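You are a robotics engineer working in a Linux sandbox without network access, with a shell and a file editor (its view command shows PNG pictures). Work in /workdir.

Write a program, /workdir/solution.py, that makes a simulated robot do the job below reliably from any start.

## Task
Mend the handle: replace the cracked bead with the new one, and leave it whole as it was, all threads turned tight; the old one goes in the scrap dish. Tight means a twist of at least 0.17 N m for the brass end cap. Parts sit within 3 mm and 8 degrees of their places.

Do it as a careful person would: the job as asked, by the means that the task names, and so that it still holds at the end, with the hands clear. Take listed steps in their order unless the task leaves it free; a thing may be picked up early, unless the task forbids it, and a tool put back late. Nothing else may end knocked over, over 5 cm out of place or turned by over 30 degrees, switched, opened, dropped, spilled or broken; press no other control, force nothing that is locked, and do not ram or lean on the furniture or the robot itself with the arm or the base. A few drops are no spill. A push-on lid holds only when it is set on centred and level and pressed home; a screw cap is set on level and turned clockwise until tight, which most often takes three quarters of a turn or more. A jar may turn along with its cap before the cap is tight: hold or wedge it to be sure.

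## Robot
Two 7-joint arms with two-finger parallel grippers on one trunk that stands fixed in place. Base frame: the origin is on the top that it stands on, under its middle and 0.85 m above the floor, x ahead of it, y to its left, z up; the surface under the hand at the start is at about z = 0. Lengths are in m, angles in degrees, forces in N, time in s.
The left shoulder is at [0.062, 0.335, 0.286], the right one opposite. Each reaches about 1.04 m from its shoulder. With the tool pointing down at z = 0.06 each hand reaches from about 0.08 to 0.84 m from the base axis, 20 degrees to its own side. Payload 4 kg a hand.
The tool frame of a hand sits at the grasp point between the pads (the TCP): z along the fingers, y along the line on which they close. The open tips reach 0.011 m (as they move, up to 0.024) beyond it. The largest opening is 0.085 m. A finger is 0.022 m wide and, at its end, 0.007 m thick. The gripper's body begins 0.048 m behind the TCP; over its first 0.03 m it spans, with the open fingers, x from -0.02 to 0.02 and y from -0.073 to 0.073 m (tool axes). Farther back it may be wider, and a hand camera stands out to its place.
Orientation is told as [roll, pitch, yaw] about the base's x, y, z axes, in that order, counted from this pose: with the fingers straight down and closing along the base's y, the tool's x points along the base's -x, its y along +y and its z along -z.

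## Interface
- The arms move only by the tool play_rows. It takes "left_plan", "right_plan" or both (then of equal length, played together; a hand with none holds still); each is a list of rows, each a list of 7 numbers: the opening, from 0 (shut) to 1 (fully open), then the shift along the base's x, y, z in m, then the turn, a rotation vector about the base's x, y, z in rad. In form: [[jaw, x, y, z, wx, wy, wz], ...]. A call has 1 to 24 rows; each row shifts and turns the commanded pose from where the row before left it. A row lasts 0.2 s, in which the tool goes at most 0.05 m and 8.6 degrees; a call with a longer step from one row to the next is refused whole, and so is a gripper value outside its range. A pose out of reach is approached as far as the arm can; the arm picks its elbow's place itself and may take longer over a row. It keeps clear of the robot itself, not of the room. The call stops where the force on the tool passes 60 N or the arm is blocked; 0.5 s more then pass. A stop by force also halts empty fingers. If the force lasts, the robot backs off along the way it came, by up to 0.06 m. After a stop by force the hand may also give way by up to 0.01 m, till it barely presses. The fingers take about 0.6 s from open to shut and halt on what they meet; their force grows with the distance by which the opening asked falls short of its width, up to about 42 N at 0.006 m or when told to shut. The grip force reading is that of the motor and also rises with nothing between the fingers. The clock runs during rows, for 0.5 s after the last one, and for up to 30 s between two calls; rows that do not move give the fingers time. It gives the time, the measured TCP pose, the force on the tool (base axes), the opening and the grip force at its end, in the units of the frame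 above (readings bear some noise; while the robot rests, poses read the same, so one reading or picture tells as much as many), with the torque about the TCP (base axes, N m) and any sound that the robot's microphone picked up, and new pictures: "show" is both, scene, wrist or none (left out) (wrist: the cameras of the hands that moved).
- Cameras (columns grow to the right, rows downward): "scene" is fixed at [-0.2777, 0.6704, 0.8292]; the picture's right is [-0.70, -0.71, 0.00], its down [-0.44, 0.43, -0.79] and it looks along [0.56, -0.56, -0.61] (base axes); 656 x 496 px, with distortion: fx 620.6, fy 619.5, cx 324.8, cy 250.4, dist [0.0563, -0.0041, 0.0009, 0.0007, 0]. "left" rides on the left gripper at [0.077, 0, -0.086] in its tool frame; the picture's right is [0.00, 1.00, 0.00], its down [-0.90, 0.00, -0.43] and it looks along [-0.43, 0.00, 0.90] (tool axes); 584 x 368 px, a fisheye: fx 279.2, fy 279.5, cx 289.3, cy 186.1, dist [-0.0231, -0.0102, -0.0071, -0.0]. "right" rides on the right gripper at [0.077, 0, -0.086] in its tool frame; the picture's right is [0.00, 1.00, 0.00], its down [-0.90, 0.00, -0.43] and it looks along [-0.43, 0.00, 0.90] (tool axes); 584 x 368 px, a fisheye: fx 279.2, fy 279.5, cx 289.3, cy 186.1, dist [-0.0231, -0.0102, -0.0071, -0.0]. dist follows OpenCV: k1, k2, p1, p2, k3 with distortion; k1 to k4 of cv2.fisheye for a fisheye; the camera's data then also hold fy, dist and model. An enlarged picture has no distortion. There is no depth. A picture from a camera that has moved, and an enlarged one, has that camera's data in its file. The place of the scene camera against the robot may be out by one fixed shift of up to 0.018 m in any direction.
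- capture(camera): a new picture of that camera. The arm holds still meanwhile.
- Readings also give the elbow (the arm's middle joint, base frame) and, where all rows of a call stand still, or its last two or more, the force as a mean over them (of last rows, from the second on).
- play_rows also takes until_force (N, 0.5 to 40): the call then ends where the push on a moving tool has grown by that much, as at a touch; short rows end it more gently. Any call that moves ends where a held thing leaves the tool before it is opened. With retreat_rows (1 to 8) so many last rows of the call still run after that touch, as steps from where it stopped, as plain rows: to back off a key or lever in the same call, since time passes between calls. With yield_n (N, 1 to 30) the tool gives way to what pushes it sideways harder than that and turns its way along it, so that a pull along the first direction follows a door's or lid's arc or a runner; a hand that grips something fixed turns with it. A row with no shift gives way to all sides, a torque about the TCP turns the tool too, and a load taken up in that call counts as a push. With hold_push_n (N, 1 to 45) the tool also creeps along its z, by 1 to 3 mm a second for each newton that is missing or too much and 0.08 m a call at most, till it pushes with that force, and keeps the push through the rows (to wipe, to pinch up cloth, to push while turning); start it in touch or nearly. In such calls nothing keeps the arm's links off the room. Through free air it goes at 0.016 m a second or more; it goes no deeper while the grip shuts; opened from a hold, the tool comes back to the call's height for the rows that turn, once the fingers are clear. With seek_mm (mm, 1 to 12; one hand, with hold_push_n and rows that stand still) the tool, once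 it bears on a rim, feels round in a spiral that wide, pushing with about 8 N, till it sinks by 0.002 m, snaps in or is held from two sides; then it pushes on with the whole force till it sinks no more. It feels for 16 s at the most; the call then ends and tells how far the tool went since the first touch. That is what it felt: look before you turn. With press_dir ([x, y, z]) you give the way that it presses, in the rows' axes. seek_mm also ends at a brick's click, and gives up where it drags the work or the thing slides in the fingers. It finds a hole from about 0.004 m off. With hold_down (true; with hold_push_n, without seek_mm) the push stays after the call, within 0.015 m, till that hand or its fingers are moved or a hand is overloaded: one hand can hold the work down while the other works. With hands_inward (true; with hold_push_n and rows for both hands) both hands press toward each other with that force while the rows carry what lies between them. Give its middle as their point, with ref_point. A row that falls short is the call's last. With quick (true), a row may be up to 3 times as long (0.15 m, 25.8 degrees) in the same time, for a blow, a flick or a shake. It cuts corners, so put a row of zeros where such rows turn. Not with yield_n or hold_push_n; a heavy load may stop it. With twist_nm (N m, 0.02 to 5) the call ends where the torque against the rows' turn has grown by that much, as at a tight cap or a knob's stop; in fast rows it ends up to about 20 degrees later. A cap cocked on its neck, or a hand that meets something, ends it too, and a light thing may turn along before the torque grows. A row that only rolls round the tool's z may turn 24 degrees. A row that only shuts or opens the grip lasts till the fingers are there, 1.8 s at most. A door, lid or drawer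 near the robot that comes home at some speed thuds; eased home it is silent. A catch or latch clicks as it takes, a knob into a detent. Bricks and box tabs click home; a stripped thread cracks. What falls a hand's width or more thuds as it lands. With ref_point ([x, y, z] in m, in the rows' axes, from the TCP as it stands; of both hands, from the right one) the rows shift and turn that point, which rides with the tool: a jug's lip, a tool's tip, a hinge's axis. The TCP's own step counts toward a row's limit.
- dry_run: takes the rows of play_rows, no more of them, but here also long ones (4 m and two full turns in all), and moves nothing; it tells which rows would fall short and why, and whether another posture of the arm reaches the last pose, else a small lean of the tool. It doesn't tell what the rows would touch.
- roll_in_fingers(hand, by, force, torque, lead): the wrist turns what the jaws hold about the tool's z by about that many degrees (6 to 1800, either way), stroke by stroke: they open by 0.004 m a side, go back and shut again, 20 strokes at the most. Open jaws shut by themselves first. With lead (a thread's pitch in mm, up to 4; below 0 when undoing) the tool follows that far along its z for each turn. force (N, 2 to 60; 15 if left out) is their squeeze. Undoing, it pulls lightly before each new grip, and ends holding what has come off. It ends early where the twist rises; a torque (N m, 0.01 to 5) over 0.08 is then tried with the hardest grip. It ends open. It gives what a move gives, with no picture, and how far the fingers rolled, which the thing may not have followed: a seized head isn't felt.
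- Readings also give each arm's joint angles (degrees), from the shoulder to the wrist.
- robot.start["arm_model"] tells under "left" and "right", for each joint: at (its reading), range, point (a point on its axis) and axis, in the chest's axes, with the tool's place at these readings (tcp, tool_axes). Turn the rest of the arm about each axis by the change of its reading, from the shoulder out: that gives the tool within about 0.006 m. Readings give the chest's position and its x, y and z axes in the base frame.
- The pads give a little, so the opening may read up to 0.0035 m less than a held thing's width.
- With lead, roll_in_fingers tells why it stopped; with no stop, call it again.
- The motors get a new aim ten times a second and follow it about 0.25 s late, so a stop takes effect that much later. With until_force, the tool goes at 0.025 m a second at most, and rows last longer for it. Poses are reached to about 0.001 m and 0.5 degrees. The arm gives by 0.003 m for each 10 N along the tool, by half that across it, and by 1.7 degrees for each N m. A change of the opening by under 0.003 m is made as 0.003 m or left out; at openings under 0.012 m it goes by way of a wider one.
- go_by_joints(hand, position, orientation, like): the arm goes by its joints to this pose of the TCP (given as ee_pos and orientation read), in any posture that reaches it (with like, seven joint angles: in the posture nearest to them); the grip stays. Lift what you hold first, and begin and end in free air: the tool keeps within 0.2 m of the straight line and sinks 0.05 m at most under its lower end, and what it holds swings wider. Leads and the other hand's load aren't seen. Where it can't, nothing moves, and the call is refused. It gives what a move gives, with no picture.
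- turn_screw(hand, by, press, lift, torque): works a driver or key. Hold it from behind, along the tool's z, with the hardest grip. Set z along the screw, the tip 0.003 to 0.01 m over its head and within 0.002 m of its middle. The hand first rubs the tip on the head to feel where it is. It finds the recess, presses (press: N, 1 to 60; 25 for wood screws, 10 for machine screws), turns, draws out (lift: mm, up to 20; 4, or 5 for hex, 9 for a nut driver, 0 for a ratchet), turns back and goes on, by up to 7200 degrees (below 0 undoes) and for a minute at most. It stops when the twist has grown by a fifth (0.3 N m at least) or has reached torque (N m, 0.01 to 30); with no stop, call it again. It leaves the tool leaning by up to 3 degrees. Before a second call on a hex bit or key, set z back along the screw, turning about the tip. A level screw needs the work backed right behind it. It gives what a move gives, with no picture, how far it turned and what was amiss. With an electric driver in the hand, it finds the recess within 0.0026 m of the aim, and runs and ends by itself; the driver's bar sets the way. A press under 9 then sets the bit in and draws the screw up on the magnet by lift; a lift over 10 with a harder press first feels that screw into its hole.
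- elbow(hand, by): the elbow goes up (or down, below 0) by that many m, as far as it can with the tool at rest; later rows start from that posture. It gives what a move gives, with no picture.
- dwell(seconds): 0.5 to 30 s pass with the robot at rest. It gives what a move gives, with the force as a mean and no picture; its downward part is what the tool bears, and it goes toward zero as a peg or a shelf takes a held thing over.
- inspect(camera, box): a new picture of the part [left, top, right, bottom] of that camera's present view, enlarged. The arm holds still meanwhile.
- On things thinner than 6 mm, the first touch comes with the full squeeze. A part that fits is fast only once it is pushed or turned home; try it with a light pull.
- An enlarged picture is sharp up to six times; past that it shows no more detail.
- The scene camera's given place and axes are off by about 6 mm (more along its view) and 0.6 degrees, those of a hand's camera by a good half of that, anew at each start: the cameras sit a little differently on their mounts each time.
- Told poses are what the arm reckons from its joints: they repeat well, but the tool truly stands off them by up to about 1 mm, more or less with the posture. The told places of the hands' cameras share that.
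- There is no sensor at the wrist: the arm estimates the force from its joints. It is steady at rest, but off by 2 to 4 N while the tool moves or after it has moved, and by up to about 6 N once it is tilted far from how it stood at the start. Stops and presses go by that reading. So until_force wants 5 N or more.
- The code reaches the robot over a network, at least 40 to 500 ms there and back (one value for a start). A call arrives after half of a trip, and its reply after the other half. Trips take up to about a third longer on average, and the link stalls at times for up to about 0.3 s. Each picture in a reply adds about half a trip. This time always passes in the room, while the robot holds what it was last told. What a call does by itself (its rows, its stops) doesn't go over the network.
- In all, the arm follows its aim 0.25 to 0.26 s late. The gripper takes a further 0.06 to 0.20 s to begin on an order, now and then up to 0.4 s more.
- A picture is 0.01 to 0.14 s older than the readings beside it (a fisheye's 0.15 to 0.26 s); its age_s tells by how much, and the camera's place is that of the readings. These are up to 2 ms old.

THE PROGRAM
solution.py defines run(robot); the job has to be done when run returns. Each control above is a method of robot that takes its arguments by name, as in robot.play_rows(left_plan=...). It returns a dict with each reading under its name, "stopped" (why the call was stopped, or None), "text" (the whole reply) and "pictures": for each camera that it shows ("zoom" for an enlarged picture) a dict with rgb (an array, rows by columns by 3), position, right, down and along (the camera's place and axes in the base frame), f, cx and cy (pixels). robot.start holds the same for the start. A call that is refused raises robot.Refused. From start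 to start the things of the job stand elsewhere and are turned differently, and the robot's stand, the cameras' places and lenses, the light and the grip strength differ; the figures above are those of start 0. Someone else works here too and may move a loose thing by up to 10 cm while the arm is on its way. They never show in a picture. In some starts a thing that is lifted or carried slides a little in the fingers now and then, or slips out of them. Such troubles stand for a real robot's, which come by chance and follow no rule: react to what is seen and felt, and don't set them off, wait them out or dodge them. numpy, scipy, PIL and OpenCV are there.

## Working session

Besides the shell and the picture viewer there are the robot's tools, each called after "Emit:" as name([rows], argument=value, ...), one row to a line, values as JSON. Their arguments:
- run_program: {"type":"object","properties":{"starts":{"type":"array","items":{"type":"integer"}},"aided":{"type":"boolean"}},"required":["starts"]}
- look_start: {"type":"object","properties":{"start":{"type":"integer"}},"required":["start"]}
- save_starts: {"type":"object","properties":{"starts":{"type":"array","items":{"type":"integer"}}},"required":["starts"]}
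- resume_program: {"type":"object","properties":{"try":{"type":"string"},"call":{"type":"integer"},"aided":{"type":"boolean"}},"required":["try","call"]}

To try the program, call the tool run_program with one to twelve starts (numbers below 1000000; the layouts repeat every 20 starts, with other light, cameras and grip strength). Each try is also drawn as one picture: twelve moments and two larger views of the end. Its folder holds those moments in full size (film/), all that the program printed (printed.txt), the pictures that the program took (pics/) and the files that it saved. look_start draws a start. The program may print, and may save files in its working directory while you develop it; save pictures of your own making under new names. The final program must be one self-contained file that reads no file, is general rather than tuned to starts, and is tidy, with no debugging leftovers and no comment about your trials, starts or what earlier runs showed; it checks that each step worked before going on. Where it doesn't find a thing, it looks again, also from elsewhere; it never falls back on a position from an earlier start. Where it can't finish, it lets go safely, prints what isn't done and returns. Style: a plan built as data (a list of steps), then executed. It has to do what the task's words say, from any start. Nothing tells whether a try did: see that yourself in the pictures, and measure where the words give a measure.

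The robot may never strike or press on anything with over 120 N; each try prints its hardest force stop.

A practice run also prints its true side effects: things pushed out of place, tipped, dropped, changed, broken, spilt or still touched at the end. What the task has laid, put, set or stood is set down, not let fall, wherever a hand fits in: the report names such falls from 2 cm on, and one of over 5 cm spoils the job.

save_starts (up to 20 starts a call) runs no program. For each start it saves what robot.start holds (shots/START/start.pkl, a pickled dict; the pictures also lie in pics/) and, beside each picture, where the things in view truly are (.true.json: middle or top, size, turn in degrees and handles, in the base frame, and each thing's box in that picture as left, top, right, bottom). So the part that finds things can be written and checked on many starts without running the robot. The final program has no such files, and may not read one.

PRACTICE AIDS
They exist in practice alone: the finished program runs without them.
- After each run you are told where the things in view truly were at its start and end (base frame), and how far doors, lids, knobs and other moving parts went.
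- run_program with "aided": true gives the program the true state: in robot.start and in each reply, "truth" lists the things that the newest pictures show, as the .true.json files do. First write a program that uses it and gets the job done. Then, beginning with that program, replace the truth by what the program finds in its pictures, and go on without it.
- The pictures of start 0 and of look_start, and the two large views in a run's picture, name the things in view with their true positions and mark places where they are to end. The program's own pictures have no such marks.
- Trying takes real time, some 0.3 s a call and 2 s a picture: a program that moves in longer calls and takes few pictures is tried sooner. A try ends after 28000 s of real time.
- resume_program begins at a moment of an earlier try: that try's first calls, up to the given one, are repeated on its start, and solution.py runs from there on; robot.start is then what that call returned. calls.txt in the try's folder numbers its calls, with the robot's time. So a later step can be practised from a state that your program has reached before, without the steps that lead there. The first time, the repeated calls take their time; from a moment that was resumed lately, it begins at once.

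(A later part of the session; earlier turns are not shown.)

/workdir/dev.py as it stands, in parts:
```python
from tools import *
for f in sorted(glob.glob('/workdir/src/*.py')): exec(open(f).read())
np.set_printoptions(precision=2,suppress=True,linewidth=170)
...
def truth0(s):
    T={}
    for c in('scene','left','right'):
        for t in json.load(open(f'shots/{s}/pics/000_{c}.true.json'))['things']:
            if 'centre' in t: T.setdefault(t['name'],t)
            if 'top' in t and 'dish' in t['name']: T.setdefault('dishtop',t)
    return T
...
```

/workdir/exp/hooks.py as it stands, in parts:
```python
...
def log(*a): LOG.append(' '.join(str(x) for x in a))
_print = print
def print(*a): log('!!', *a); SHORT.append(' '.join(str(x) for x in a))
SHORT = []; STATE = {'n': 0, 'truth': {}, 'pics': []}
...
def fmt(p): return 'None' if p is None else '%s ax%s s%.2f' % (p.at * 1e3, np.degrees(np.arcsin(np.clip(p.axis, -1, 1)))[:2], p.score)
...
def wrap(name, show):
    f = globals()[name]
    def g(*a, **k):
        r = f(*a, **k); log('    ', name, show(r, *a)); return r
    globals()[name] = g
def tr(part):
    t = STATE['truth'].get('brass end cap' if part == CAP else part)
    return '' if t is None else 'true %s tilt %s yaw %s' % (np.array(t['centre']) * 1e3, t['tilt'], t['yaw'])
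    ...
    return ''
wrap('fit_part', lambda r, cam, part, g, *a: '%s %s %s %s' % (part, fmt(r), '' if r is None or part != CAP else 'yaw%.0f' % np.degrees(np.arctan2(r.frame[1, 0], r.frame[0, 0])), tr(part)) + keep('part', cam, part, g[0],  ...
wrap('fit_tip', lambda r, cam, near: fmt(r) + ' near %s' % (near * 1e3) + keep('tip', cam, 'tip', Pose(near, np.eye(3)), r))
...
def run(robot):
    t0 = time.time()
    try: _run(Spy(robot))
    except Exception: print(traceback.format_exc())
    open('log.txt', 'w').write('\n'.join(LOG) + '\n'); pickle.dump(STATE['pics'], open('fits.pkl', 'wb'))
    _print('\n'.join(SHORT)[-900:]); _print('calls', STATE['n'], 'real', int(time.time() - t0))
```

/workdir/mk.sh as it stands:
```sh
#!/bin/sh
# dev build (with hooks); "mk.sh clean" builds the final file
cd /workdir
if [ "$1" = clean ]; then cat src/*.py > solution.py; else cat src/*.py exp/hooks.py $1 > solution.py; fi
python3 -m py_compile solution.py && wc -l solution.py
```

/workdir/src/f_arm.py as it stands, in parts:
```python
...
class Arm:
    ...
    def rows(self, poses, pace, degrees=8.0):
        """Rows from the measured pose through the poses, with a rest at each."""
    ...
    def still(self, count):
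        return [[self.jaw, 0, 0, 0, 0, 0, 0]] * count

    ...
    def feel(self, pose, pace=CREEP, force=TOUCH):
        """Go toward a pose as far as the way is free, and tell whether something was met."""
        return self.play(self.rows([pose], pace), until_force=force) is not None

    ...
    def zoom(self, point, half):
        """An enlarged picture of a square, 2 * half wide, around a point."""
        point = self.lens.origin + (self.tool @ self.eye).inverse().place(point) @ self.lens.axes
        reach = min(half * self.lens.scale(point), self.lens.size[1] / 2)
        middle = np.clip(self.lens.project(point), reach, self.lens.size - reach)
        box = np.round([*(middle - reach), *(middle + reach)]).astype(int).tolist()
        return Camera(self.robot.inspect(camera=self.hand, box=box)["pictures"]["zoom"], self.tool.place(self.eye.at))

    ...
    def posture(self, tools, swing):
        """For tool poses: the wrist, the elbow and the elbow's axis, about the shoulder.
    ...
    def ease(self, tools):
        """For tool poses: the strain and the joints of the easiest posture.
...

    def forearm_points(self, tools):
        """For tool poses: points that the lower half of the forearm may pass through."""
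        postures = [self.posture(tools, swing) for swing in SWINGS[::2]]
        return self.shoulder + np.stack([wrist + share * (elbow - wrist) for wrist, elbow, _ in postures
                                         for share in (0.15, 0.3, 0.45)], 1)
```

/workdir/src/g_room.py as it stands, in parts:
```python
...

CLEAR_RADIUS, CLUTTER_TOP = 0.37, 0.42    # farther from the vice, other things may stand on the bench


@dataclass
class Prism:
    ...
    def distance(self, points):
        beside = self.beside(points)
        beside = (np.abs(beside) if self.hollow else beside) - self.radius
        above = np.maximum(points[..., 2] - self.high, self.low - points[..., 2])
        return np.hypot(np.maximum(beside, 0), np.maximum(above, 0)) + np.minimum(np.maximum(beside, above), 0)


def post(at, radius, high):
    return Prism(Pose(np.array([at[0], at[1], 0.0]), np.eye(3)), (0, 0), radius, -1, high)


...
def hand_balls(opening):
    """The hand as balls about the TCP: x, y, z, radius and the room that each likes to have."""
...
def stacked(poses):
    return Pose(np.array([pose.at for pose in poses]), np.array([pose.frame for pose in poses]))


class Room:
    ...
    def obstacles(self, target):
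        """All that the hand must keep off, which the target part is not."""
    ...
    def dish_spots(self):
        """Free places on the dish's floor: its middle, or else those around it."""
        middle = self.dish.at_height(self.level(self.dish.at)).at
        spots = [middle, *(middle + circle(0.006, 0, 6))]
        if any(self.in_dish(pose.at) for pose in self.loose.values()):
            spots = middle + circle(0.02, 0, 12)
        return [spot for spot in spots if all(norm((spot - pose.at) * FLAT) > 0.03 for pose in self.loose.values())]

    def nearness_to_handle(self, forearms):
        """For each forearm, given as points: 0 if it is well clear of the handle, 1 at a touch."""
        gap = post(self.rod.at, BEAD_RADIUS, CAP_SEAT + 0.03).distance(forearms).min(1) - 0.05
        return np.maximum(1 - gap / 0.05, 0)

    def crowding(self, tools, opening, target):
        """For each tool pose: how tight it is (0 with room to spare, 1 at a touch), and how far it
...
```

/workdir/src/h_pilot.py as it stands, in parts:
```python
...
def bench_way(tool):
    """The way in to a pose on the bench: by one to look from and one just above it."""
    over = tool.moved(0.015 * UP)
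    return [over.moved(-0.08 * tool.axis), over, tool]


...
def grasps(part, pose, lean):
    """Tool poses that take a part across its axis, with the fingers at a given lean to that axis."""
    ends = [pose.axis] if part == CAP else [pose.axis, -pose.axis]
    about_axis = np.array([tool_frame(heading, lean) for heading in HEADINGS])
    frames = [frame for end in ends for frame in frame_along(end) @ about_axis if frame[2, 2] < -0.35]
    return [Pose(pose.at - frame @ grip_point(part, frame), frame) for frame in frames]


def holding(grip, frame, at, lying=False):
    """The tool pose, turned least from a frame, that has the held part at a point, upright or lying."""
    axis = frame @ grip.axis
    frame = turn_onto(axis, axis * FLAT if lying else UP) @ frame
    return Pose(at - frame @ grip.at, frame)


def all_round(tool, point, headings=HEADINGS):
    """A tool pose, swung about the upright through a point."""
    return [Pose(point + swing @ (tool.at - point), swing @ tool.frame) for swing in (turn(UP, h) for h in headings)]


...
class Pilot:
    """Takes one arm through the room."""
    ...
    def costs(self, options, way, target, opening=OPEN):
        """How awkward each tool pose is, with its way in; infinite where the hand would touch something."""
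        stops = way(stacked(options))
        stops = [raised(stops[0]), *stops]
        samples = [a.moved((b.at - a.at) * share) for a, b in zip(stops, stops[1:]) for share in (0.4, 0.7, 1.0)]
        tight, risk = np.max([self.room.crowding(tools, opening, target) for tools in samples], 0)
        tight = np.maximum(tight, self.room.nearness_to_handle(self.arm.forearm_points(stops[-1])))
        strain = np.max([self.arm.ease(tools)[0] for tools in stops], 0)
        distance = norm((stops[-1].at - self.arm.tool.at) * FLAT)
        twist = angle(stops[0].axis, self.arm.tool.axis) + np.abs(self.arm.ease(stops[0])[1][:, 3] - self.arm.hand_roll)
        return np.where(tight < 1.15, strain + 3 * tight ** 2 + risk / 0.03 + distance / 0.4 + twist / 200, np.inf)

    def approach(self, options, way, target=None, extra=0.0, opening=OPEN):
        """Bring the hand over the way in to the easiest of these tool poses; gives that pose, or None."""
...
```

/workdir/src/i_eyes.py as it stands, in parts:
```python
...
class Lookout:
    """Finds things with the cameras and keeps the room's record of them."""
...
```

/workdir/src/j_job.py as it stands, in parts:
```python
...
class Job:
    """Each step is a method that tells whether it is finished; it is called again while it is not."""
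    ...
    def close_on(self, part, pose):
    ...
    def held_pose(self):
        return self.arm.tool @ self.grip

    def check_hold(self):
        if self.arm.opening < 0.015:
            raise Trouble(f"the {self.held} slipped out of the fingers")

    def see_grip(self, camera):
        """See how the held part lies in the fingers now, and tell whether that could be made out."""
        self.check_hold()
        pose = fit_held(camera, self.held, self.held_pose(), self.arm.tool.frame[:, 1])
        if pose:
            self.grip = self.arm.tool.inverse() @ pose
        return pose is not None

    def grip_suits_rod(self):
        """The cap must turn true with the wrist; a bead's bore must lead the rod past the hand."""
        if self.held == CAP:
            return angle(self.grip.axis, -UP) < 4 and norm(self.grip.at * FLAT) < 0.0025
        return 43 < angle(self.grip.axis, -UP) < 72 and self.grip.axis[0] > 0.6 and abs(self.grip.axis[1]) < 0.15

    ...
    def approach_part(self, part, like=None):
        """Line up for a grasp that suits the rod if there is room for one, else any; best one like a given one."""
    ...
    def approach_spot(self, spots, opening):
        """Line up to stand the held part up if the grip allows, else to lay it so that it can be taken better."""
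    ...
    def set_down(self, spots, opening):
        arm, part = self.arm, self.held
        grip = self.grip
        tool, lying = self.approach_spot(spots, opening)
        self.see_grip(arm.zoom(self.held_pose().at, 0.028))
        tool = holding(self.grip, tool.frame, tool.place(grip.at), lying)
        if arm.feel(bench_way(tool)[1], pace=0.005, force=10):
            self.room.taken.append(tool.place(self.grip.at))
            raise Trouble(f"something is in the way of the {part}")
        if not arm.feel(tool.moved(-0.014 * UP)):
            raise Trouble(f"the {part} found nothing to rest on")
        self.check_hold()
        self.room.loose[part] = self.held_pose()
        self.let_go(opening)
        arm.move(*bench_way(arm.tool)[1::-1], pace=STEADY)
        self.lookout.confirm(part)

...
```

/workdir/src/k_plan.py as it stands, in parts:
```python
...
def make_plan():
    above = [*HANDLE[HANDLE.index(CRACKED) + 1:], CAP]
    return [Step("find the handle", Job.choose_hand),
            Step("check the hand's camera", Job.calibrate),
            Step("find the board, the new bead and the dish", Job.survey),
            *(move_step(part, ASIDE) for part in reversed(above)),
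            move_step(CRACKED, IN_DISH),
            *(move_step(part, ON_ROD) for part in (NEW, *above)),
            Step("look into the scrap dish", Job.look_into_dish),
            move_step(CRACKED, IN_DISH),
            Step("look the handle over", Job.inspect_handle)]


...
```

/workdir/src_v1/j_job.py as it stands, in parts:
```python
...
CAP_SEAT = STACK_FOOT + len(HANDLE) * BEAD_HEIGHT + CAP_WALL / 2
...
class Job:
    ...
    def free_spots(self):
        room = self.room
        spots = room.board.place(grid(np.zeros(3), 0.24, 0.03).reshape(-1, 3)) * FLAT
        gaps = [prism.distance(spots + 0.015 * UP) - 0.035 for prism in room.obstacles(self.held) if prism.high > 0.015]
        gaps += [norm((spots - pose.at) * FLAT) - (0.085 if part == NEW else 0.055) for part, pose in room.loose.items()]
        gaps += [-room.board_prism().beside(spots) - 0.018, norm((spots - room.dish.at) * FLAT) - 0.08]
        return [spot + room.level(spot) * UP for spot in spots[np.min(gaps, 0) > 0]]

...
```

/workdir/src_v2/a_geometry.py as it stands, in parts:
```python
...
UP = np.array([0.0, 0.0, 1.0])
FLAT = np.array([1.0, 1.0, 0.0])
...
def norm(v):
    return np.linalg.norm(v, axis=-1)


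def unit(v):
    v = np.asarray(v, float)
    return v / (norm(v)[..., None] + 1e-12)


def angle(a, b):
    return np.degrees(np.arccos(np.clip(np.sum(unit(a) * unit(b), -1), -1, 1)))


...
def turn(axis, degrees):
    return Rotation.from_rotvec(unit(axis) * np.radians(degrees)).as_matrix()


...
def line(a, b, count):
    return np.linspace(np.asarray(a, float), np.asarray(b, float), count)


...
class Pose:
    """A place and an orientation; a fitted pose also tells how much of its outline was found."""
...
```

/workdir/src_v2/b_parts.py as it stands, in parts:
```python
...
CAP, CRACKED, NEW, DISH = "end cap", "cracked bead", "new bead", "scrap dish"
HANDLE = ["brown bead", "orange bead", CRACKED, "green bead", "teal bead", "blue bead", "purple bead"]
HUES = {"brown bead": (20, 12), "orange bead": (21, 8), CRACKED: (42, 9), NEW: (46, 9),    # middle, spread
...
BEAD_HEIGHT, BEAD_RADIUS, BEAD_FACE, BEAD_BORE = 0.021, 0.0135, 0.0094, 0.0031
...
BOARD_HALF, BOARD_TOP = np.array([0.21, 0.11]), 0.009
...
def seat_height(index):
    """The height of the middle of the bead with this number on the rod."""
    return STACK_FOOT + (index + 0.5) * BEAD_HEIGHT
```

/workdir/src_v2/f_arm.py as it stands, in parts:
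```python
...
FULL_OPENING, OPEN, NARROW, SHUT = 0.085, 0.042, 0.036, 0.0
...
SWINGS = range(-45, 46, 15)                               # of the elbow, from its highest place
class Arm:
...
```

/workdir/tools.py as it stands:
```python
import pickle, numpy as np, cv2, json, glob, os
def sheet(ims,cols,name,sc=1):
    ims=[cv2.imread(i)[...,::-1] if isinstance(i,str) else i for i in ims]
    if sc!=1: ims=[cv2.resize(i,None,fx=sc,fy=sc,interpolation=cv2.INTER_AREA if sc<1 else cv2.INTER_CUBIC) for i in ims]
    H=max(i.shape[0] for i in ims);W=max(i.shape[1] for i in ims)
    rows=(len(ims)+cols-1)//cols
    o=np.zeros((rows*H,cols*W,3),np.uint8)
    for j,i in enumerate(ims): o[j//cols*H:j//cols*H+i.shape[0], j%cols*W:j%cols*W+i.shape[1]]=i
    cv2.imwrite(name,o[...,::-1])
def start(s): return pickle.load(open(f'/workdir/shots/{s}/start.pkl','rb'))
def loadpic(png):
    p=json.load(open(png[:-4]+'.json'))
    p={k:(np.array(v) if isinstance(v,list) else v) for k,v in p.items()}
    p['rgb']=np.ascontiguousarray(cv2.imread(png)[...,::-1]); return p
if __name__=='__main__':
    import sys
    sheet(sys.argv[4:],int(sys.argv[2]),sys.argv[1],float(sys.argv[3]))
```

```bash
cd /workdir; python3 - <<'E'
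def sub(p,a,b,n=1):
    s=open(p).read(); assert s.count(a)>=1,(p,a); open(p,'w').write(s.replace(a,b) if n==0 else s.replace(a,b,n))
sub('src/j_job.py','''        if arm.feel(bench_way(tool)[1], pace=0.005, force=10):
            self.room.taken''','''        hindered = arm.feel(bench_way(tool)[1], pace=0.005, force=10)
        self.check_hold()
        if hindered:
            self.room.taken''')
sub('src/j_job.py','''        arm, part = self.arm, self.held
        grip = self.grip
        tool, lying = self.approach_spot(spots, opening)
        self.see_grip(arm.zoom(self.held_pose().at, 0.028))
        tool = holding(self.grip, tool.frame, tool.place(grip.at), lying)
''','''        arm, part = self.arm, self.held
        tool, lying = self.approach_spot(spots, opening)
        place = tool.place(self.grip.at)
        self.see_grip(arm.zoom(self.held_pose().at, 0.028))
        tool = holding(self.grip, tool.frame, place, lying)
''')
sub('src/j_job.py','self.room.taken.append(tool.place(self.grip.at))','self.room.taken.append(place)')
E
cat > exp/fake.py <<'E'
exec(open('dev.py').read())
import time
def hl(R):
    z = R[:, 2]; x = R[:, 0]; h = z * FLAT + x * FLAT
    return '(h%.0f l%.0f cam%s)' % (np.degrees(np.arctan2(h[1], h[0])), angle(z, -UP), '+' if x[2]>-1e-3 else '-')
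def mkjob(s,hand='left',v=0):
    class R: start=start(s)
    job=Job(R); T=truth0(s); arm=job.arm=job.arms[hand=='right']; job.pilot=Pilot(job.arm,job.room); job.lookout=Lookout(job.pilot); room=job.room
    arm.verdict=lambda poses:'ok'; arm.keep_elbow_high=lambda:0
    def move(*poses,**k):
        arm.tool=poses[-1]; st,q=arm.ease(arm.tool); arm.hand_roll=q[3]
        if v or st>2: print('      mv',(arm.tool.at*1e3).round(),hl(arm.tool.frame),q.round(),st.round(2))
    arm.move=move
    rod=np.array(T['green bead']['centre'])*FLAT; room.rod=Pose(rod,np.eye(3)); room.board=Pose(rod+BOARD_TOP*UP,turn(UP,0 if s==18 else 90))
    room.dish=Pose(np.array(T['dishtop']['top'])+.008*UP,np.eye(3))
    n=T['new bead']; room.loose[NEW]=Pose(np.array(n['centre'])-.0005*UP,np.eye(3) if n['tilt']!=90 else turn([0,1,0],90))
    return job
def show(tag,job,tool,target=None,op=OPEN):
    if tool is None: print(tag,None); return
    T=stacked([tool]); print('  ',tag,(tool.at*1e3).round(),hl(tool.frame),'q',job.arm.ease(tool)[1].round(),'tight,risk',np.ravel(job.room.crowding(T,op,target)),job.pilot.costs([tool],bench_way,target,op))
def take(job,part,pose,tool):
    job.arm.move(tool); job.arm.set_jaws=lambda o:0; job.arm.opening=.026; job.close_on(part,pose)
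def put(job,spots,op=OPEN,v=1):
    tool,ly=job.approach_spot(spots,op)
    if v: show('put %s %s'%(job.held,ly),job,tool,job.held,op)
    job.room.loose[job.held]=tool@job.grip; job.held=None; job.arm.move(tool)
def fetch(job,part):
    for _ in range(5):
        tool=job.approach_part(part); show('get '+part,job,tool,part); take(job,part,job.room.loose[part],tool)
        if job.grip_suits_rod(): break
        put(job,job.room.free_spots())
    seat=job.room.rod.at+.15*UP
    tool=job.pilot.approach(all_round(holding(job.grip,job.arm.tool.frame,seat+(part==CAP)*.08*UP),seat),rod_way,part); show('   to rod',job,tool,part); job.arm.move(tool); job.held=None
E
cat > exp/t3.py <<'E'
exec(open('exp/fake.py').read())
for s in (2,7,12,18):
    job=mkjob(s); room=job.room; print('start',s, room.loose[NEW].at*1e3); t0=time.time()
    cap=Pose(room.rod.at+CAP_SEAT*UP,np.eye(3)); tool=job.pilot.approach(grasps(CAP,cap,0),rod_way,CAP); show('cap',job,tool,CAP)
    take(job,CAP,cap,tool); put(job,room.free_spots())
    for part in HANDLE[:1:-1]:
        bead=Pose(room.rod.at+seat_height(room.threaded.index(part))*UP,np.eye(3))
        tool=job.pilot.approach(grasps(part,bead,52),rod_way,part)
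        if part in(CRACKED,HANDLE[-1]): show('rod',job,tool,part)
        take(job,part,bead,tool)
        put(job,room.free_spots()) if part!=CRACKED else put(job,room.dish_spots(),NARROW)
    fetch(job,NEW); fetch(job,'green bead')
    print('  time',round(time.time()-t0,1))
E
python3 - < exp/t3.py
```

```text
start 2 [143.  201.   19.5]
   cap [208.   0. 244.] (h170 l0 cam+) q [105.  -0.  63. 124.] tight,risk [0. 0.] [0.14]
   put end cap False [ 139. -115.   35.] (h150 l0 cam+) q [104.  25.  38. 108.] tight,risk [0.48 0.  ] [0.98]
   rod [216.   5. 221.] (h-150 l52 cam+) q [108. -35.  70. 134.] tight,risk [0. 0.] [0.26]
   put purple bead False [171. 117.  33.] (h-170 l52 cam+) q [117.  -4.  50. 141.] tight,risk [0. 0.] [0.66]
   put blue bead False [ 148. -182.   33.] (h-170 l52 cam+) q [ 77. -35.  67. 135.] tight,risk [0.34 0.  ] [0.82]
   put teal bead False [217. 136.  33.] (h170 l52 cam+) q [102.   6.  69. 144.] tight,risk [0. 0.] [1.48]
   put green bead False [125.  95.  33.] (h-160 l52 cam+) q [128. -16.  35. 144.] tight,risk [0.7 0. ] [2.37]
   rod [217.   3. 137.] (h-160 l52 cam+) q [104. -30.  67. 142.] tight,risk [0. 0.] [0.33]
   put cracked bead False [ 241. -137.   37.] (h-160 l52 cam+) q [ 80. -34.  67. 137.] tight,risk [0.12 0.  ] [0.68]
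   get new bead [152. 201.  33.] (h180 l50 cam+) q [124.   9.  51. 141.] tight,risk [0. 0.] [0.73]
      to rod [217.  -0. 164.] (h180 l50 cam+) q [ 91. -20.  82. 142.] tight,risk [0. 0.] [0.57]
   get green bead [124.  96.  33.] (h-150 l50 cam+) q [ 135.  -69.   73. -157.] tight,risk [0.42 0.  ] [2.14]
      to rod [201.  -6. 164.] (h40 l50 cam+) q [  95.   23.   77. -140.] tight,risk [0. 0.] [0.36]
  time 2.9
start 7 [ 99.  172.   19.5]
   cap [208.  50. 244.] (h170 l0 cam+) q [113.  13.  63. 111.] tight,risk [0. 0.] [0.17]
   put end cap False [139. -65.  35.] (h170 l0 cam+) q [114.  29.  32.  84.] tight,risk [0.48 0.  ] [0.94]
   rod [216.  55. 221.] (h-150 l52 cam+) q [113. -32.  71. 137.] tight,risk [0. 0.] [0.31]
   put purple bead False [171. 209.  33.] (h170 l52 cam+) q [118.  12.  60. 144.] tight,risk [0. 0.] [0.88]
   put blue bead False [ 148. -134.   33.] (h180 l52 cam+) q [ 78. -28.  72. 140.] tight,risk [0.41 0.  ] [1.19]
   put teal bead False [217. 188.  33.] (h180 l52 cam+) q [111.   8.  63. 144.] tight,risk [0. 0.] [1.84]
   put green bead False [302. 225.  33.] (h100 l52 cam+) q [ 106.   -2.   63. -142.] tight,risk [0. 0.] [0.78]
   rod [202.  43. 137.] (h50 l52 cam+) q [ 100.    8.   73. -134.] tight,risk [0. 0.] [0.51]
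   put cracked bead False [235. -92.  37.] (h10 l52 cam+) q [ 101.   28.   44. -132.] tight,risk [0.32 0.  ] [1.61]
   get new bead [ 91. 168.  33.] (h30 l50 cam+) q [ 127.   -5.   45. -140.] tight,risk [0. 0.] [2.76]
      to rod [201.  44. 164.] (h40 l50 cam+) q [ 106.   23.   72. -143.] tight,risk [0. 0.] [0.35]
   get green bead [302. 225.  33.] (h100 l50 cam+) q [ 107.   -2.   61. -141.] tight,risk [0. 0.] [0.74]
      to rod [202.  43. 164.] (h50 l50 cam+) q [ 100.    8.   75. -132.] tight,risk [0. 0.] [0.48]
  time 2.8
start 12 [80.  44.  13.5]
   cap [208.   0. 244.] (h170 l0 cam+) q [105.  -0.  63. 124.] tight,risk [0. 0.] [0.14]
   put end cap False [ 139. -115.   35.] (h150 l0 cam+) q [104.  25.  38. 108.] tight,risk [0.48 0.  ] [0.98]
   rod [216.   5. 221.] (h-150 l52 cam+) q [108. -35.  70. 134.] tight,risk [0. 0.] [0.26]
   put purple bead False [171. 117.  33.] (h-170 l52 cam+) q [117.  -4.  50. 140.] tight,risk [0. 0.] [0.66]
   put blue bead False [125. 136.  33.] (h170 l52 cam+) q [117.   2.  54. 142.] tight,risk [0.19 0.  ] [0.8]
   put teal bead False [148. 184.  33.] (h180 l52 cam+) q [122.   6.  52. 142.] tight,risk [0.01 0.  ] [0.72]
   put green bead False [194. 161.  33.] (h180 l52 cam+) q [112.   5.  60. 143.] tight,risk [0. 0.] [1.3]
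   rod [217.  -0. 137.] (h180 l52 cam+) q [ 90. -20.  81. 144.] tight,risk [0. 0.] [0.65]
   put cracked bead False [ 241. -137.   37.] (h-160 l52 cam+) q [ 80. -34.  67. 137.] tight,risk [0.12 0.  ] [0.68]
   get new bead [85. 44. 30.] (h180 l25 cam+) q [129. -18.  25. 132.] tight,risk [0.57 0.  ] [1.96]
   put new bead True [236. 115.  39.] (h180 l25 cam+) q [120.  19.  43. 120.] tight,risk [0. 0.] [0.5]
   get new bead [238. 118.  38.] (h-45 l36 cam-) q [117. -29.  51.   2.] tight,risk [0.02 0.  ] [0.26]
      to rod [223.   5. 157.] (h-160 l55 cam+) q [102. -31.  72. 142.] tight,risk [0. 0.] [0.91]
   get green bead [194. 159.  33.] (h170 l50 cam+) q [110.   8.  63. 143.] tight,risk [0. 0.] [0.88]
      to rod [217.  -0. 164.] (h-180 l50 cam+) q [ 91. -20.  82. 142.] tight,risk [0. 0.] [0.57]
  time 7.5
start 18 [690.  427.   10.5]
   cap [650. 242. 244.] (h120 l0 cam+) q [  55.    0.   82. -129.] tight,risk [0. 0.] [0.37]
   put end cap False [581. 334.  35.] (h120 l0 cam+) q [  90.    0.   43. -120.] tight,risk [0.48 0.  ] [0.83]
   rod [645. 234. 221.] (h60 l52 cam+) q [  79.   55.   73. -119.] tight,risk [0. 0.] [0.14]
   put purple bead False [533. 302.  33.] (h80 l52 cam+) q [  92.   39.   58. -142.] tight,risk [0. 0.] [0.55]
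   put blue bead False [805. 235.  33.] (h50 l52 cam+) q [  54.   63.   59. -114.] tight,risk [0.01 0.  ] [0.4]
   put teal bead False [782. 166.  33.] (h50 l52 cam+) q [  49.   60.   65. -114.] tight,risk [0.01 0.  ] [0.45]
   put green bead False [826. 191.  33.] (h30 l52 cam+) q [  66.   79.   42. -117.] tight,risk [0. 0.] [0.48]
   rod [645. 234. 137.] (h60 l52 cam+) q [  82.   58.   67. -129.] tight,risk [0. 0.] [0.17]
   put cracked bead False [518. 221.  37.] (h-100 l52 cam+) q [ 91. -38.  59. 141.] tight,risk [0.41 0.  ] [1.03]
   get new bead [681. 427.  24.] (h-0 l50 cam+) q [ 116. -145.   60.  126.] tight,risk [0. 0.] [1.98]
      to rod [647. 250. 164.] (h-70 l50 cam+) q [ 89. -61.  60. 125.] tight,risk [0. 0.] [0.16]
   get green bead [831. 205.  32.] (h-70 l60 cam+) q [ 37. -67.  68. 113.] tight,risk [0.13 0.  ] [0.56]
      to rod [648. 252. 162.] (h-80 l60 cam+) q [ 79. -50.  67. 125.] tight,risk [0. 0.] [1.17]
  time 3.5
```

```bash
cd /workdir; python3 - <<'E'
import json,numpy as np,pickle
for s in range(20):
    T={}
    for c in('scene','left','right'):
        for t in json.load(open(f'shots/{s}/pics/000_{c}.true.json'))['things']:
            T.setdefault(t['name'],t)
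    out=[]
    for n,t in T.items():
        if 'bead' in n or 'cap' in n or 'dish' in n or 'vice' in n or 'board' in n: continue
        p=t.get('centre',t.get('top')); sz=t.get('size')
        if p is not None and sz is not None and p[1]>-.1 and max(sz)>.05: out.append('%s %s %s'%(n[:14],np.int32(np.array(p)*100).tolist(),np.int32(np.array(sz)*100).tolist()))
    st=pickle.load(open(f'shots/{s}/start.pkl','rb'))
    print(s,int(st['left_joint angles'][6]),'; '.join(out)[:330].replace(', ',','))
E
python3 tools.py view/a.png 2 1 shots/18/pics/000_scene.png runs/015_start18/film/*03*.png 2>/dev/null || ls runs/015_start18/film
```

```text
0 145 
1 145 
2 147 
3 146 
4 134 bag handle lea [71,28,13] [42,19,26]
5 151 
6 145 
7 153 
8 152 
9 144 
10 149 
11 152 
12 147 
13 -169 bag handle lea [69,31,13] [42,19,26]
14 153 bag handle lea [69,33,13] [42,19,26]
15 150 
16 144 bag handle lea [70,27,13] [42,19,26]
17 150 
18 -167 
19 144 
```

View /workdir/view/a.png

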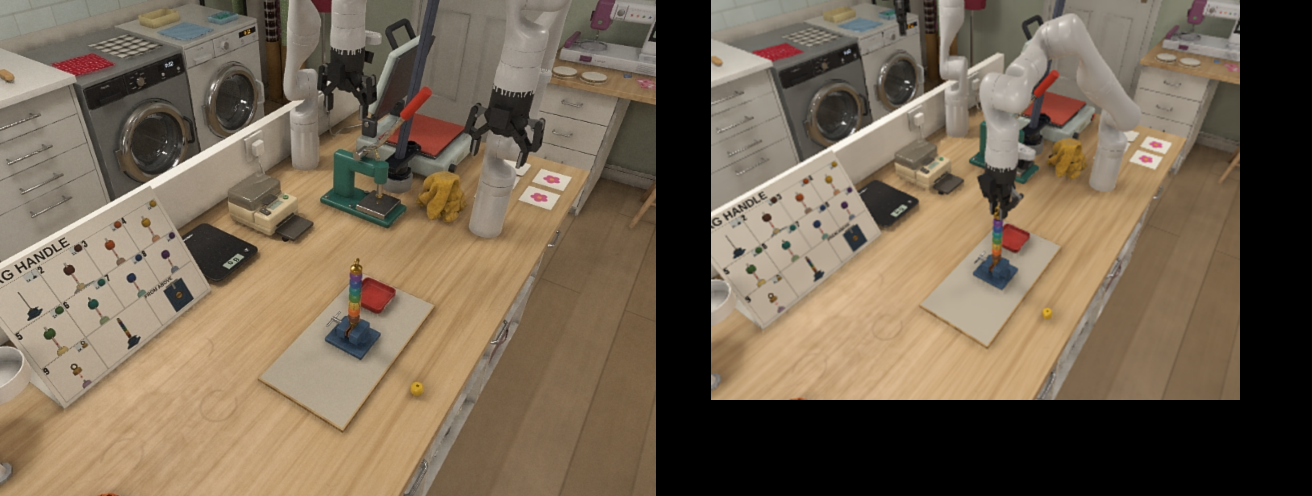

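```bash
cd /workdir; cat > exp/ed.py <<'E'
def sub(p,a,b,n=1):
    s=open(p).read(); assert s.count(a)>=1,(p,a); open(p,'w').write(s.replace(a,b) if n==0 else s.replace(a,b,n))
def between(p,a,b,new):
    s=open(p).read(); i=s.index(a); j=s.index(b,i) if b else len(s); open(p,'w').write(s[:i]+new+s[j:])
A,B,C,D,EE,F,G,H,I,J,K=sorted(__import__('glob').glob('/workdir/src/*.py'))
E
python3 - <<'E'
exec(open('exp/ed.py').read())
between(F,'    def forearm_points',None,'''    def links(self, tools, swing):
        """For tool poses: points along the upper arm and the forearm."""
        wrist, elbow, _ = self.posture(tools, swing)
        return self.shoulder + np.concatenate([line(0 * elbow, elbow, 5), line(elbow, wrist, 7)]).swapaxes(0, 1)


''')
between(G,'    def nearness_to_handle',None,'''    def trespass(self, centres, radii):
        """How far each ball reaches in among the things that may stand around the working place."""
        beyond = norm((centres - self.rod.at) * FLAT) + radii - CLEAR_RADIUS
        return np.minimum(beyond, CLUTTER_TOP + radii - centres[..., 2])

    def hand_costs(self, tools, opening, target):
        """For each tool pose: how tight it is (0 with room to spare, 1 at a touch), and its trespass."""
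        balls = hand_balls(opening)
        centres = tools.at[:, None] + np.einsum("nij,kj->nki", tools.frame, balls[:, :3])
        gap = np.min([prism.distance(centres) for prism in self.obstacles(target)], 0) - balls[:, 3]
        return np.maximum([1 - gap / balls[:, 4], self.trespass(centres, balls[:, 3])], 0).max(-1)

    def arm_costs(self, arm, tools):
        """The same for the arm's links, which may also use the lane from the shoulder to the vice."""
        handle = post(self.rod.at, BEAD_RADIUS, CAP_SEAT + 0.03)
        gap = np.min([handle.distance(arm.links(tools, swing)) for swing in SWINGS[::2]], 0) - ARM_RADIUS
        links = arm.links(tools, 0)
        off_lane = np.abs((links - arm.shoulder) @ unit(np.cross(UP, self.rod.at - arm.shoulder))) - ARM_RADIUS
        return np.maximum([1 - gap / 0.05, np.minimum(self.trespass(links, ARM_RADIUS), off_lane)], 0).max(-1)


''')
sub(G,"CLEAR_RADIUS, CLUTTER_TOP = 0.37, 0.42    # farther from the vice, other things may stand on the bench\n","CLEAR_RADIUS, CLUTTER_TOP = 0.37, 0.42    # farther from the vice, other things may stand on the bench\nARM_RADIUS = 0.05\n")
between(H,'        tight, risk = np.max(','        strain = np.max(','''        tight, risk = np.max([*(self.room.hand_costs(tools, opening, target) for tools in samples),
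                              self.room.arm_costs(self.arm, stops[-1])], 0)
''')
sub(H,'twist / 200','twist / 120')
sub('exp/fake.py','job.room.crowding(T,op,target))','job.room.hand_costs(T,op,target)),np.ravel(job.room.arm_costs(job.arm,T))')
sub('exp/t3.py','(2,7,12,18)','(2,7,13,12,18)')
E
python3 - < exp/t3.py
```

```text
start 2 [143.  201.   19.5]
   cap [208.   0. 244.] (h170 l0 cam+) q [105.  -0.  63. 124.] tight,risk [0. 0.] [0. 0.] [0.14]
   put end cap False [ 139. -115.   35.] (h150 l0 cam+) q [104.  25.  38. 108.] tight,risk [0.48 0.  ] [0. 0.] [1.04]
   rod [216.   5. 221.] (h-150 l52 cam+) q [108. -35.  70. 134.] tight,risk [0. 0.] [0. 0.] [0.27]
   put purple bead False [171. 117.  33.] (h-170 l52 cam+) q [117.  -4.  50. 141.] tight,risk [0. 0.] [0. 0.] [0.66]
   put blue bead False [ 148. -182.   33.] (h-170 l52 cam+) q [ 77. -35.  67. 135.] tight,risk [0.34 0.  ] [0. 0.] [0.88]
   put teal bead False [217. 136.  33.] (h170 l52 cam+) q [102.   6.  69. 144.] tight,risk [0. 0.] [0. 0.] [1.5]
   put green bead False [125.  95.  33.] (h-160 l52 cam+) q [128. -16.  35. 144.] tight,risk [0.7 0. ] [0. 0.] [2.38]
   rod [217.   3. 137.] (h-160 l52 cam+) q [104. -30.  67. 142.] tight,risk [0. 0.] [0. 0.] [0.34]
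   put cracked bead False [ 241. -137.   37.] (h-160 l52 cam+) q [ 80. -34.  67. 137.] tight,risk [0.12 0.  ] [0. 0.] [0.73]
   get new bead [152. 201.  33.] (h180 l50 cam+) q [124.   9.  51. 141.] tight,risk [0. 0.] [0. 0.] [0.75]
      to rod [217.  -0. 164.] (h180 l50 cam+) q [ 91. -20.  82. 142.] tight,risk [0. 0.] [0. 0.] [0.6]
   get green bead [124.  96.  33.] (h-150 l50 cam+) q [ 135.  -69.   73. -157.] tight,risk [0.42 0.  ] [0. 0.] [2.15]
      to rod [201.  -6. 164.] (h40 l50 cam+) q [  95.   23.   77. -140.] tight,risk [0. 0.] [0. 0.] [0.36]
  time 3.0
start 7 [ 99.  172.   19.5]
   cap [208.  50. 244.] (h170 l0 cam+) q [113.  13.  63. 111.] tight,risk [0. 0.] [0. 0.] [0.17]
   put end cap False [139. -65.  35.] (h170 l0 cam+) q [114.  29.  32.  84.] tight,risk [0.48 0.  ] [0. 0.] [0.94]
   rod [216.  55. 221.] (h-150 l52 cam+) q [113. -32.  71. 137.] tight,risk [0. 0.] [0. 0.] [0.32]
   put purple bead False [171. 209.  33.] (h170 l52 cam+) q [118.  12.  60. 144.] tight,risk [0. 0.] [0. 0.] [0.9]
   put blue bead False [ 148. -134.   33.] (h180 l52 cam+) q [ 78. -28.  72. 140.] tight,risk [0.41 0.  ] [0. 0.] [1.26]
   put teal bead False [217. 188.  33.] (h180 l52 cam+) q [111.   8.  63. 144.] tight,risk [0. 0.] [0. 0.] [1.86]
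   put green bead False [240. 145.  33.] (h-160 l52 cam+) q [111.  -2.  56. 140.] tight,risk [0.22 0.  ] [0. 0.] [2.83]
   rod [217.  53. 137.] (h-160 l52 cam+) q [110. -15.  62. 131.] tight,risk [0. 0.] [0. 0.] [0.39]
   put cracked bead False [241. -87.  37.] (h-160 l52 cam+) q [ 89. -33.  64. 142.] tight,risk [0.12 0.  ] [0. 0.] [0.78]
   get new bead [108. 172.  33.] (h180 l50 cam+) q [129.   3.  42. 140.] tight,risk [0.42 0.  ] [0. 0.] [1.43]
      to rod [217.  50. 164.] (h180 l50 cam+) q [ 98.  -7.  78. 133.] tight,risk [0. 0.] [0. 0.] [0.58]
   get green bead [239. 145.  33.] (h-160 l50 cam+) q [113.  -2.  54. 139.] tight,risk [0.26 0.  ] [0. 0.] [2.53]
      to rod [216.  53. 164.] (h-160 l50 cam+) q [110. -26.  68. 142.] tight,risk [0. 0.] [0. 0.] [0.36]
  time 2.9
start 13 [ 99.  174.   19.5]
   cap [208.  50. 244.] (h90 l0 cam+) q [ 113.  -13.   63. -137.] tight,risk [0. 0.] [0. 0.] [0.3]
   put end cap False [139. -65.  35.] (h70 l0 cam+) q [ 114.  -29.   32. -122.] tight,risk [0.48 0.  ] [0. 0.] [1.05]
   rod [201.  44. 221.] (h40 l52 cam+) q [ 103.   25.   81. -140.] tight,risk [0. 0.] [0. 0.] [0.34]
   put purple bead False [302. 225.  33.] (h100 l52 cam+) q [ 106.   -2.   63. -142.] tight,risk [0. 0.] [0.08 0.  ] [0.82]
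   put blue bead False [154. 206.  33.] (h30 l52 cam+) q [138.  56.  65. 146.] tight,risk [0.18 0.  ] [0. 0.] [2.08]
   put teal bead False [ 148. -134.   33.] (h180 l52 cam+) q [ 78. -28.  72. 140.] tight,risk [0.41 0.  ] [0. 0.] [1.26]
   put green bead False [217. 188.  33.] (h180 l52 cam+) q [111.   8.  63. 144.] tight,risk [0. 0.] [0. 0.] [1.86]
   rod [217.  50. 137.] (h180 l52 cam+) q [ 98.  -7.  76. 135.] tight,risk [0. 0.] [0. 0.] [0.63]
   put cracked bead False [241. -87.  37.] (h-160 l52 cam+) q [ 89. -33.  64. 142.] tight,risk [0.12 0.  ] [0. 0.] [0.78]
   get new bead [108. 174.  33.] (h180 l50 cam+) q [130.   4.  42. 140.] tight,risk [0.42 0.  ] [0. 0.] [1.44]
      to rod [217.  50. 164.] (h180 l50 cam+) q [ 98.  -7.  78. 133.] tight,risk [0. 0.] [0. 0.] [0.57]
   get green bead [217. 186.  33.] (h170 l50 cam+) q [109.  11.  66. 145.] tight,risk [0. 0.] [0. 0.] [1.16]
      to rod [217.  50. 164.] (h-180 l50 cam+) q [ 98.  -7.  78. 133.] tight,risk [0. 0.] [0. 0.] [0.57]
  time 3.0
start 12 [80.  44.  13.5]
   cap [208.   0. 244.] (h170 l0 cam+) q [105.  -0.  63. 124.] tight,risk [0. 0.] [0. 0.] [0.14]
   put end cap False [ 139. -115.   35.] (h150 l0 cam+) q [104.  25.  38. 108.] tight,risk [0.48 0.  ] [0. 0.] [1.04]
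   rod [216.   5. 221.] (h-150 l52 cam+) q [108. -35.  70. 134.] tight,risk [0. 0.] [0. 0.] [0.27]
   put purple bead False [171. 117.  33.] (h-170 l52 cam+) q [117.  -4.  50. 140.] tight,risk [0. 0.] [0. 0.] [0.66]
   put blue bead False [125. 136.  33.] (h170 l52 cam+) q [117.   2.  54. 142.] tight,risk [0.19 0.  ] [0. 0.] [0.82]
   put teal bead False [148. 184.  33.] (h180 l52 cam+) q [122.   6.  52. 142.] tight,risk [0.01 0.  ] [0. 0.] [0.75]
   put green bead False [194. 161.  33.] (h180 l52 cam+) q [112.   5.  60. 143.] tight,risk [0. 0.] [0. 0.] [1.33]
   rod [217.  -0. 137.] (h180 l52 cam+) q [ 90. -20.  81. 144.] tight,risk [0. 0.] [0. 0.] [0.67]
   put cracked bead False [ 241. -137.   37.] (h-160 l52 cam+) q [ 80. -34.  67. 137.] tight,risk [0.12 0.  ] [0. 0.] [0.73]
   get new bead [85. 44. 30.] (h180 l25 cam+) q [129. -18.  25. 132.] tight,risk [0.57 0.  ] [0.68 0.  ] [2.27]
   put new bead True [236. 115.  39.] (h180 l25 cam+) q [120.  19.  43. 120.] tight,risk [0. 0.] [0. 0.] [0.52]
   get new bead [238. 118.  38.] (h-45 l36 cam-) q [117. -29.  51.   2.] tight,risk [0.02 0.  ] [0. 0.] [0.3]
      to rod [223.   5. 157.] (h-160 l55 cam+) q [102. -31.  72. 142.] tight,risk [0. 0.] [0. 0.] [0.91]
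   get green bead [194. 159.  33.] (h170 l50 cam+) q [110.   8.  63. 143.] tight,risk [0. 0.] [0. 0.] [0.9]
      to rod [217.  -0. 164.] (h-180 l50 cam+) q [ 91. -20.  82. 142.] tight,risk [0. 0.] [0. 0.] [0.6]
  time 7.4
start 18 [690.  427.   10.5]
   cap [650. 242. 244.] (h120 l0 cam+) q [  55.    0.   82. -129.] tight,risk [0. 0.] [0. 0.] [0.37]
   put end cap False [581. 334.  35.] (h120 l0 cam+) q [  90.    0.   43. -120.] tight,risk [0.48 0.  ] [0. 0.] [0.83]
   rod [643. 236. 221.] (h40 l52 cam+) q [  98.   69.   54. -121.] tight,risk [0. 0.] [0. 0.] [0.19]
   put purple bead False [827. 236.  33.] (h40 l52 cam+) q [  60.   71.   48. -114.] tight,risk [0. 0.] [0. 0.] [0.54]
   put blue bead False [804. 190.  33.] (h40 l52 cam+) q [  61.   69.   52. -116.] tight,risk [0. 0.] [0.   0.02] [1.03]
   put teal bead False [806. 303.  33.] (h60 l52 cam+) q [  48.   60.   64. -113.] tight,risk [0.43 0.  ] [0.39 0.  ] [1.07]
   put green bead False [826. 145.  33.] (h30 l52 cam+) q [  60.   73.   45. -112.] tight,risk [0. 0.] [0.   0.02] [1.17]
   rod [642. 237. 137.] (h30 l52 cam+) q [ 109.   93.   43. -142.] tight,risk [0. 0.] [0. 0.] [0.46]
   put cracked bead False [513. 208.  37.] (h90 l52 cam+) q [  74.   25.   77. -140.] tight,risk [0. 0.] [0.   0.05] [2.7]
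   get new bead [682. 424.  24.] (h20 l50 cam+) q [ 115.  144.   54. -141.] tight,risk [0. 0.] [0. 0.] [1.75]
      to rod [642. 238. 164.] (h30 l50 cam+) q [ 108.   85.   42. -132.] tight,risk [0. 0.] [0. 0.] [0.32]
   get green bead [826. 146.  33.] (h30 l50 cam+) q [  59.   69.   45. -108.] tight,risk [0. 0.] [0.   0.02] [1.08]
      to rod [642. 238. 164.] (h30 l50 cam+) q [ 108.   85.   42. -132.] tight,risk [0. 0.] [0. 0.] [0.32]
  time 3.4
```

```bash
cd /workdir; sed -i 's#risk / 0.03 + distance / 0.4 + twist / 120#risk / 0.02 + distance / 0.4 + twist / 150#' src/h_pilot.py
cat > exp/drop.py <<'E'

# ======== dev: deliberate drops
_play = Arm.play
def play(self, rows, **options):
    if 'rng' not in STATE:
        STATE['rng'] = np.random.default_rng(int(abs(self.robot.start['left_ee_pos'][0]) * 1e4) + SEED); STATE['carry'] = 0
        STATE['drops'] = set(STATE['rng'].choice(75, NDROP, replace=False).tolist())
    if self.jaw == 0 and self.opening > .02 and len(rows) > 4 and 'seek_mm' not in options:
        STATE['carry'] += 1
        if STATE['carry'] in STATE['drops']:
            k = int(STATE['rng'].integers(1, len(rows) - 2))
            stopped = _play(self, rows[:k], **options)
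            if stopped: return stopped
            log('!! DROP at', self.tool.at * 1e3)
            _play(self, [[.45, *r[1:]] for r in rows[k:k + 2]] + [[.45, 0, 0, 0, 0, 0, 0]] * 2)
            _play(self, self.still(1))
            return 'the held thing left the tool (hook)' if self.opening < .015 else _play(self, rows[k + 2:], **options)
    return _play(self, rows, **options)
Arm.play = play
SEED, NDROP = 0, 3
E
python3 - <<'E'
exec(open('exp/ed.py').read())
sub('exp/hooks.py',"wrap('fit_part', lambda r, cam, part, g, *a: '%s %s %s %s' % (part, fmt(r), '' if r is None or part != CAP else 'yaw%.0f' % np.degrees(np.arctan2(r.frame[1, 0], r.frame[0, 0])), tr(part))","wrap('fit_part', lambda r, cam, part, g, *a: '%s %s %s %s' % (part, fmt(r), '' if r is None or part != CAP else 'yaw%.0f' % np.degrees(np.arctan2(r.frame[1, 0], r.frame[0, 0])), tr(part))")
sub('exp/hooks.py',"_print('\\n'.join(SHORT)[-900:])","_print('\\n'.join(s[:90] for s in SHORT[-3:]))")
E
./mk.sh exp/drop.py
```

```text
1524 solution.py
```

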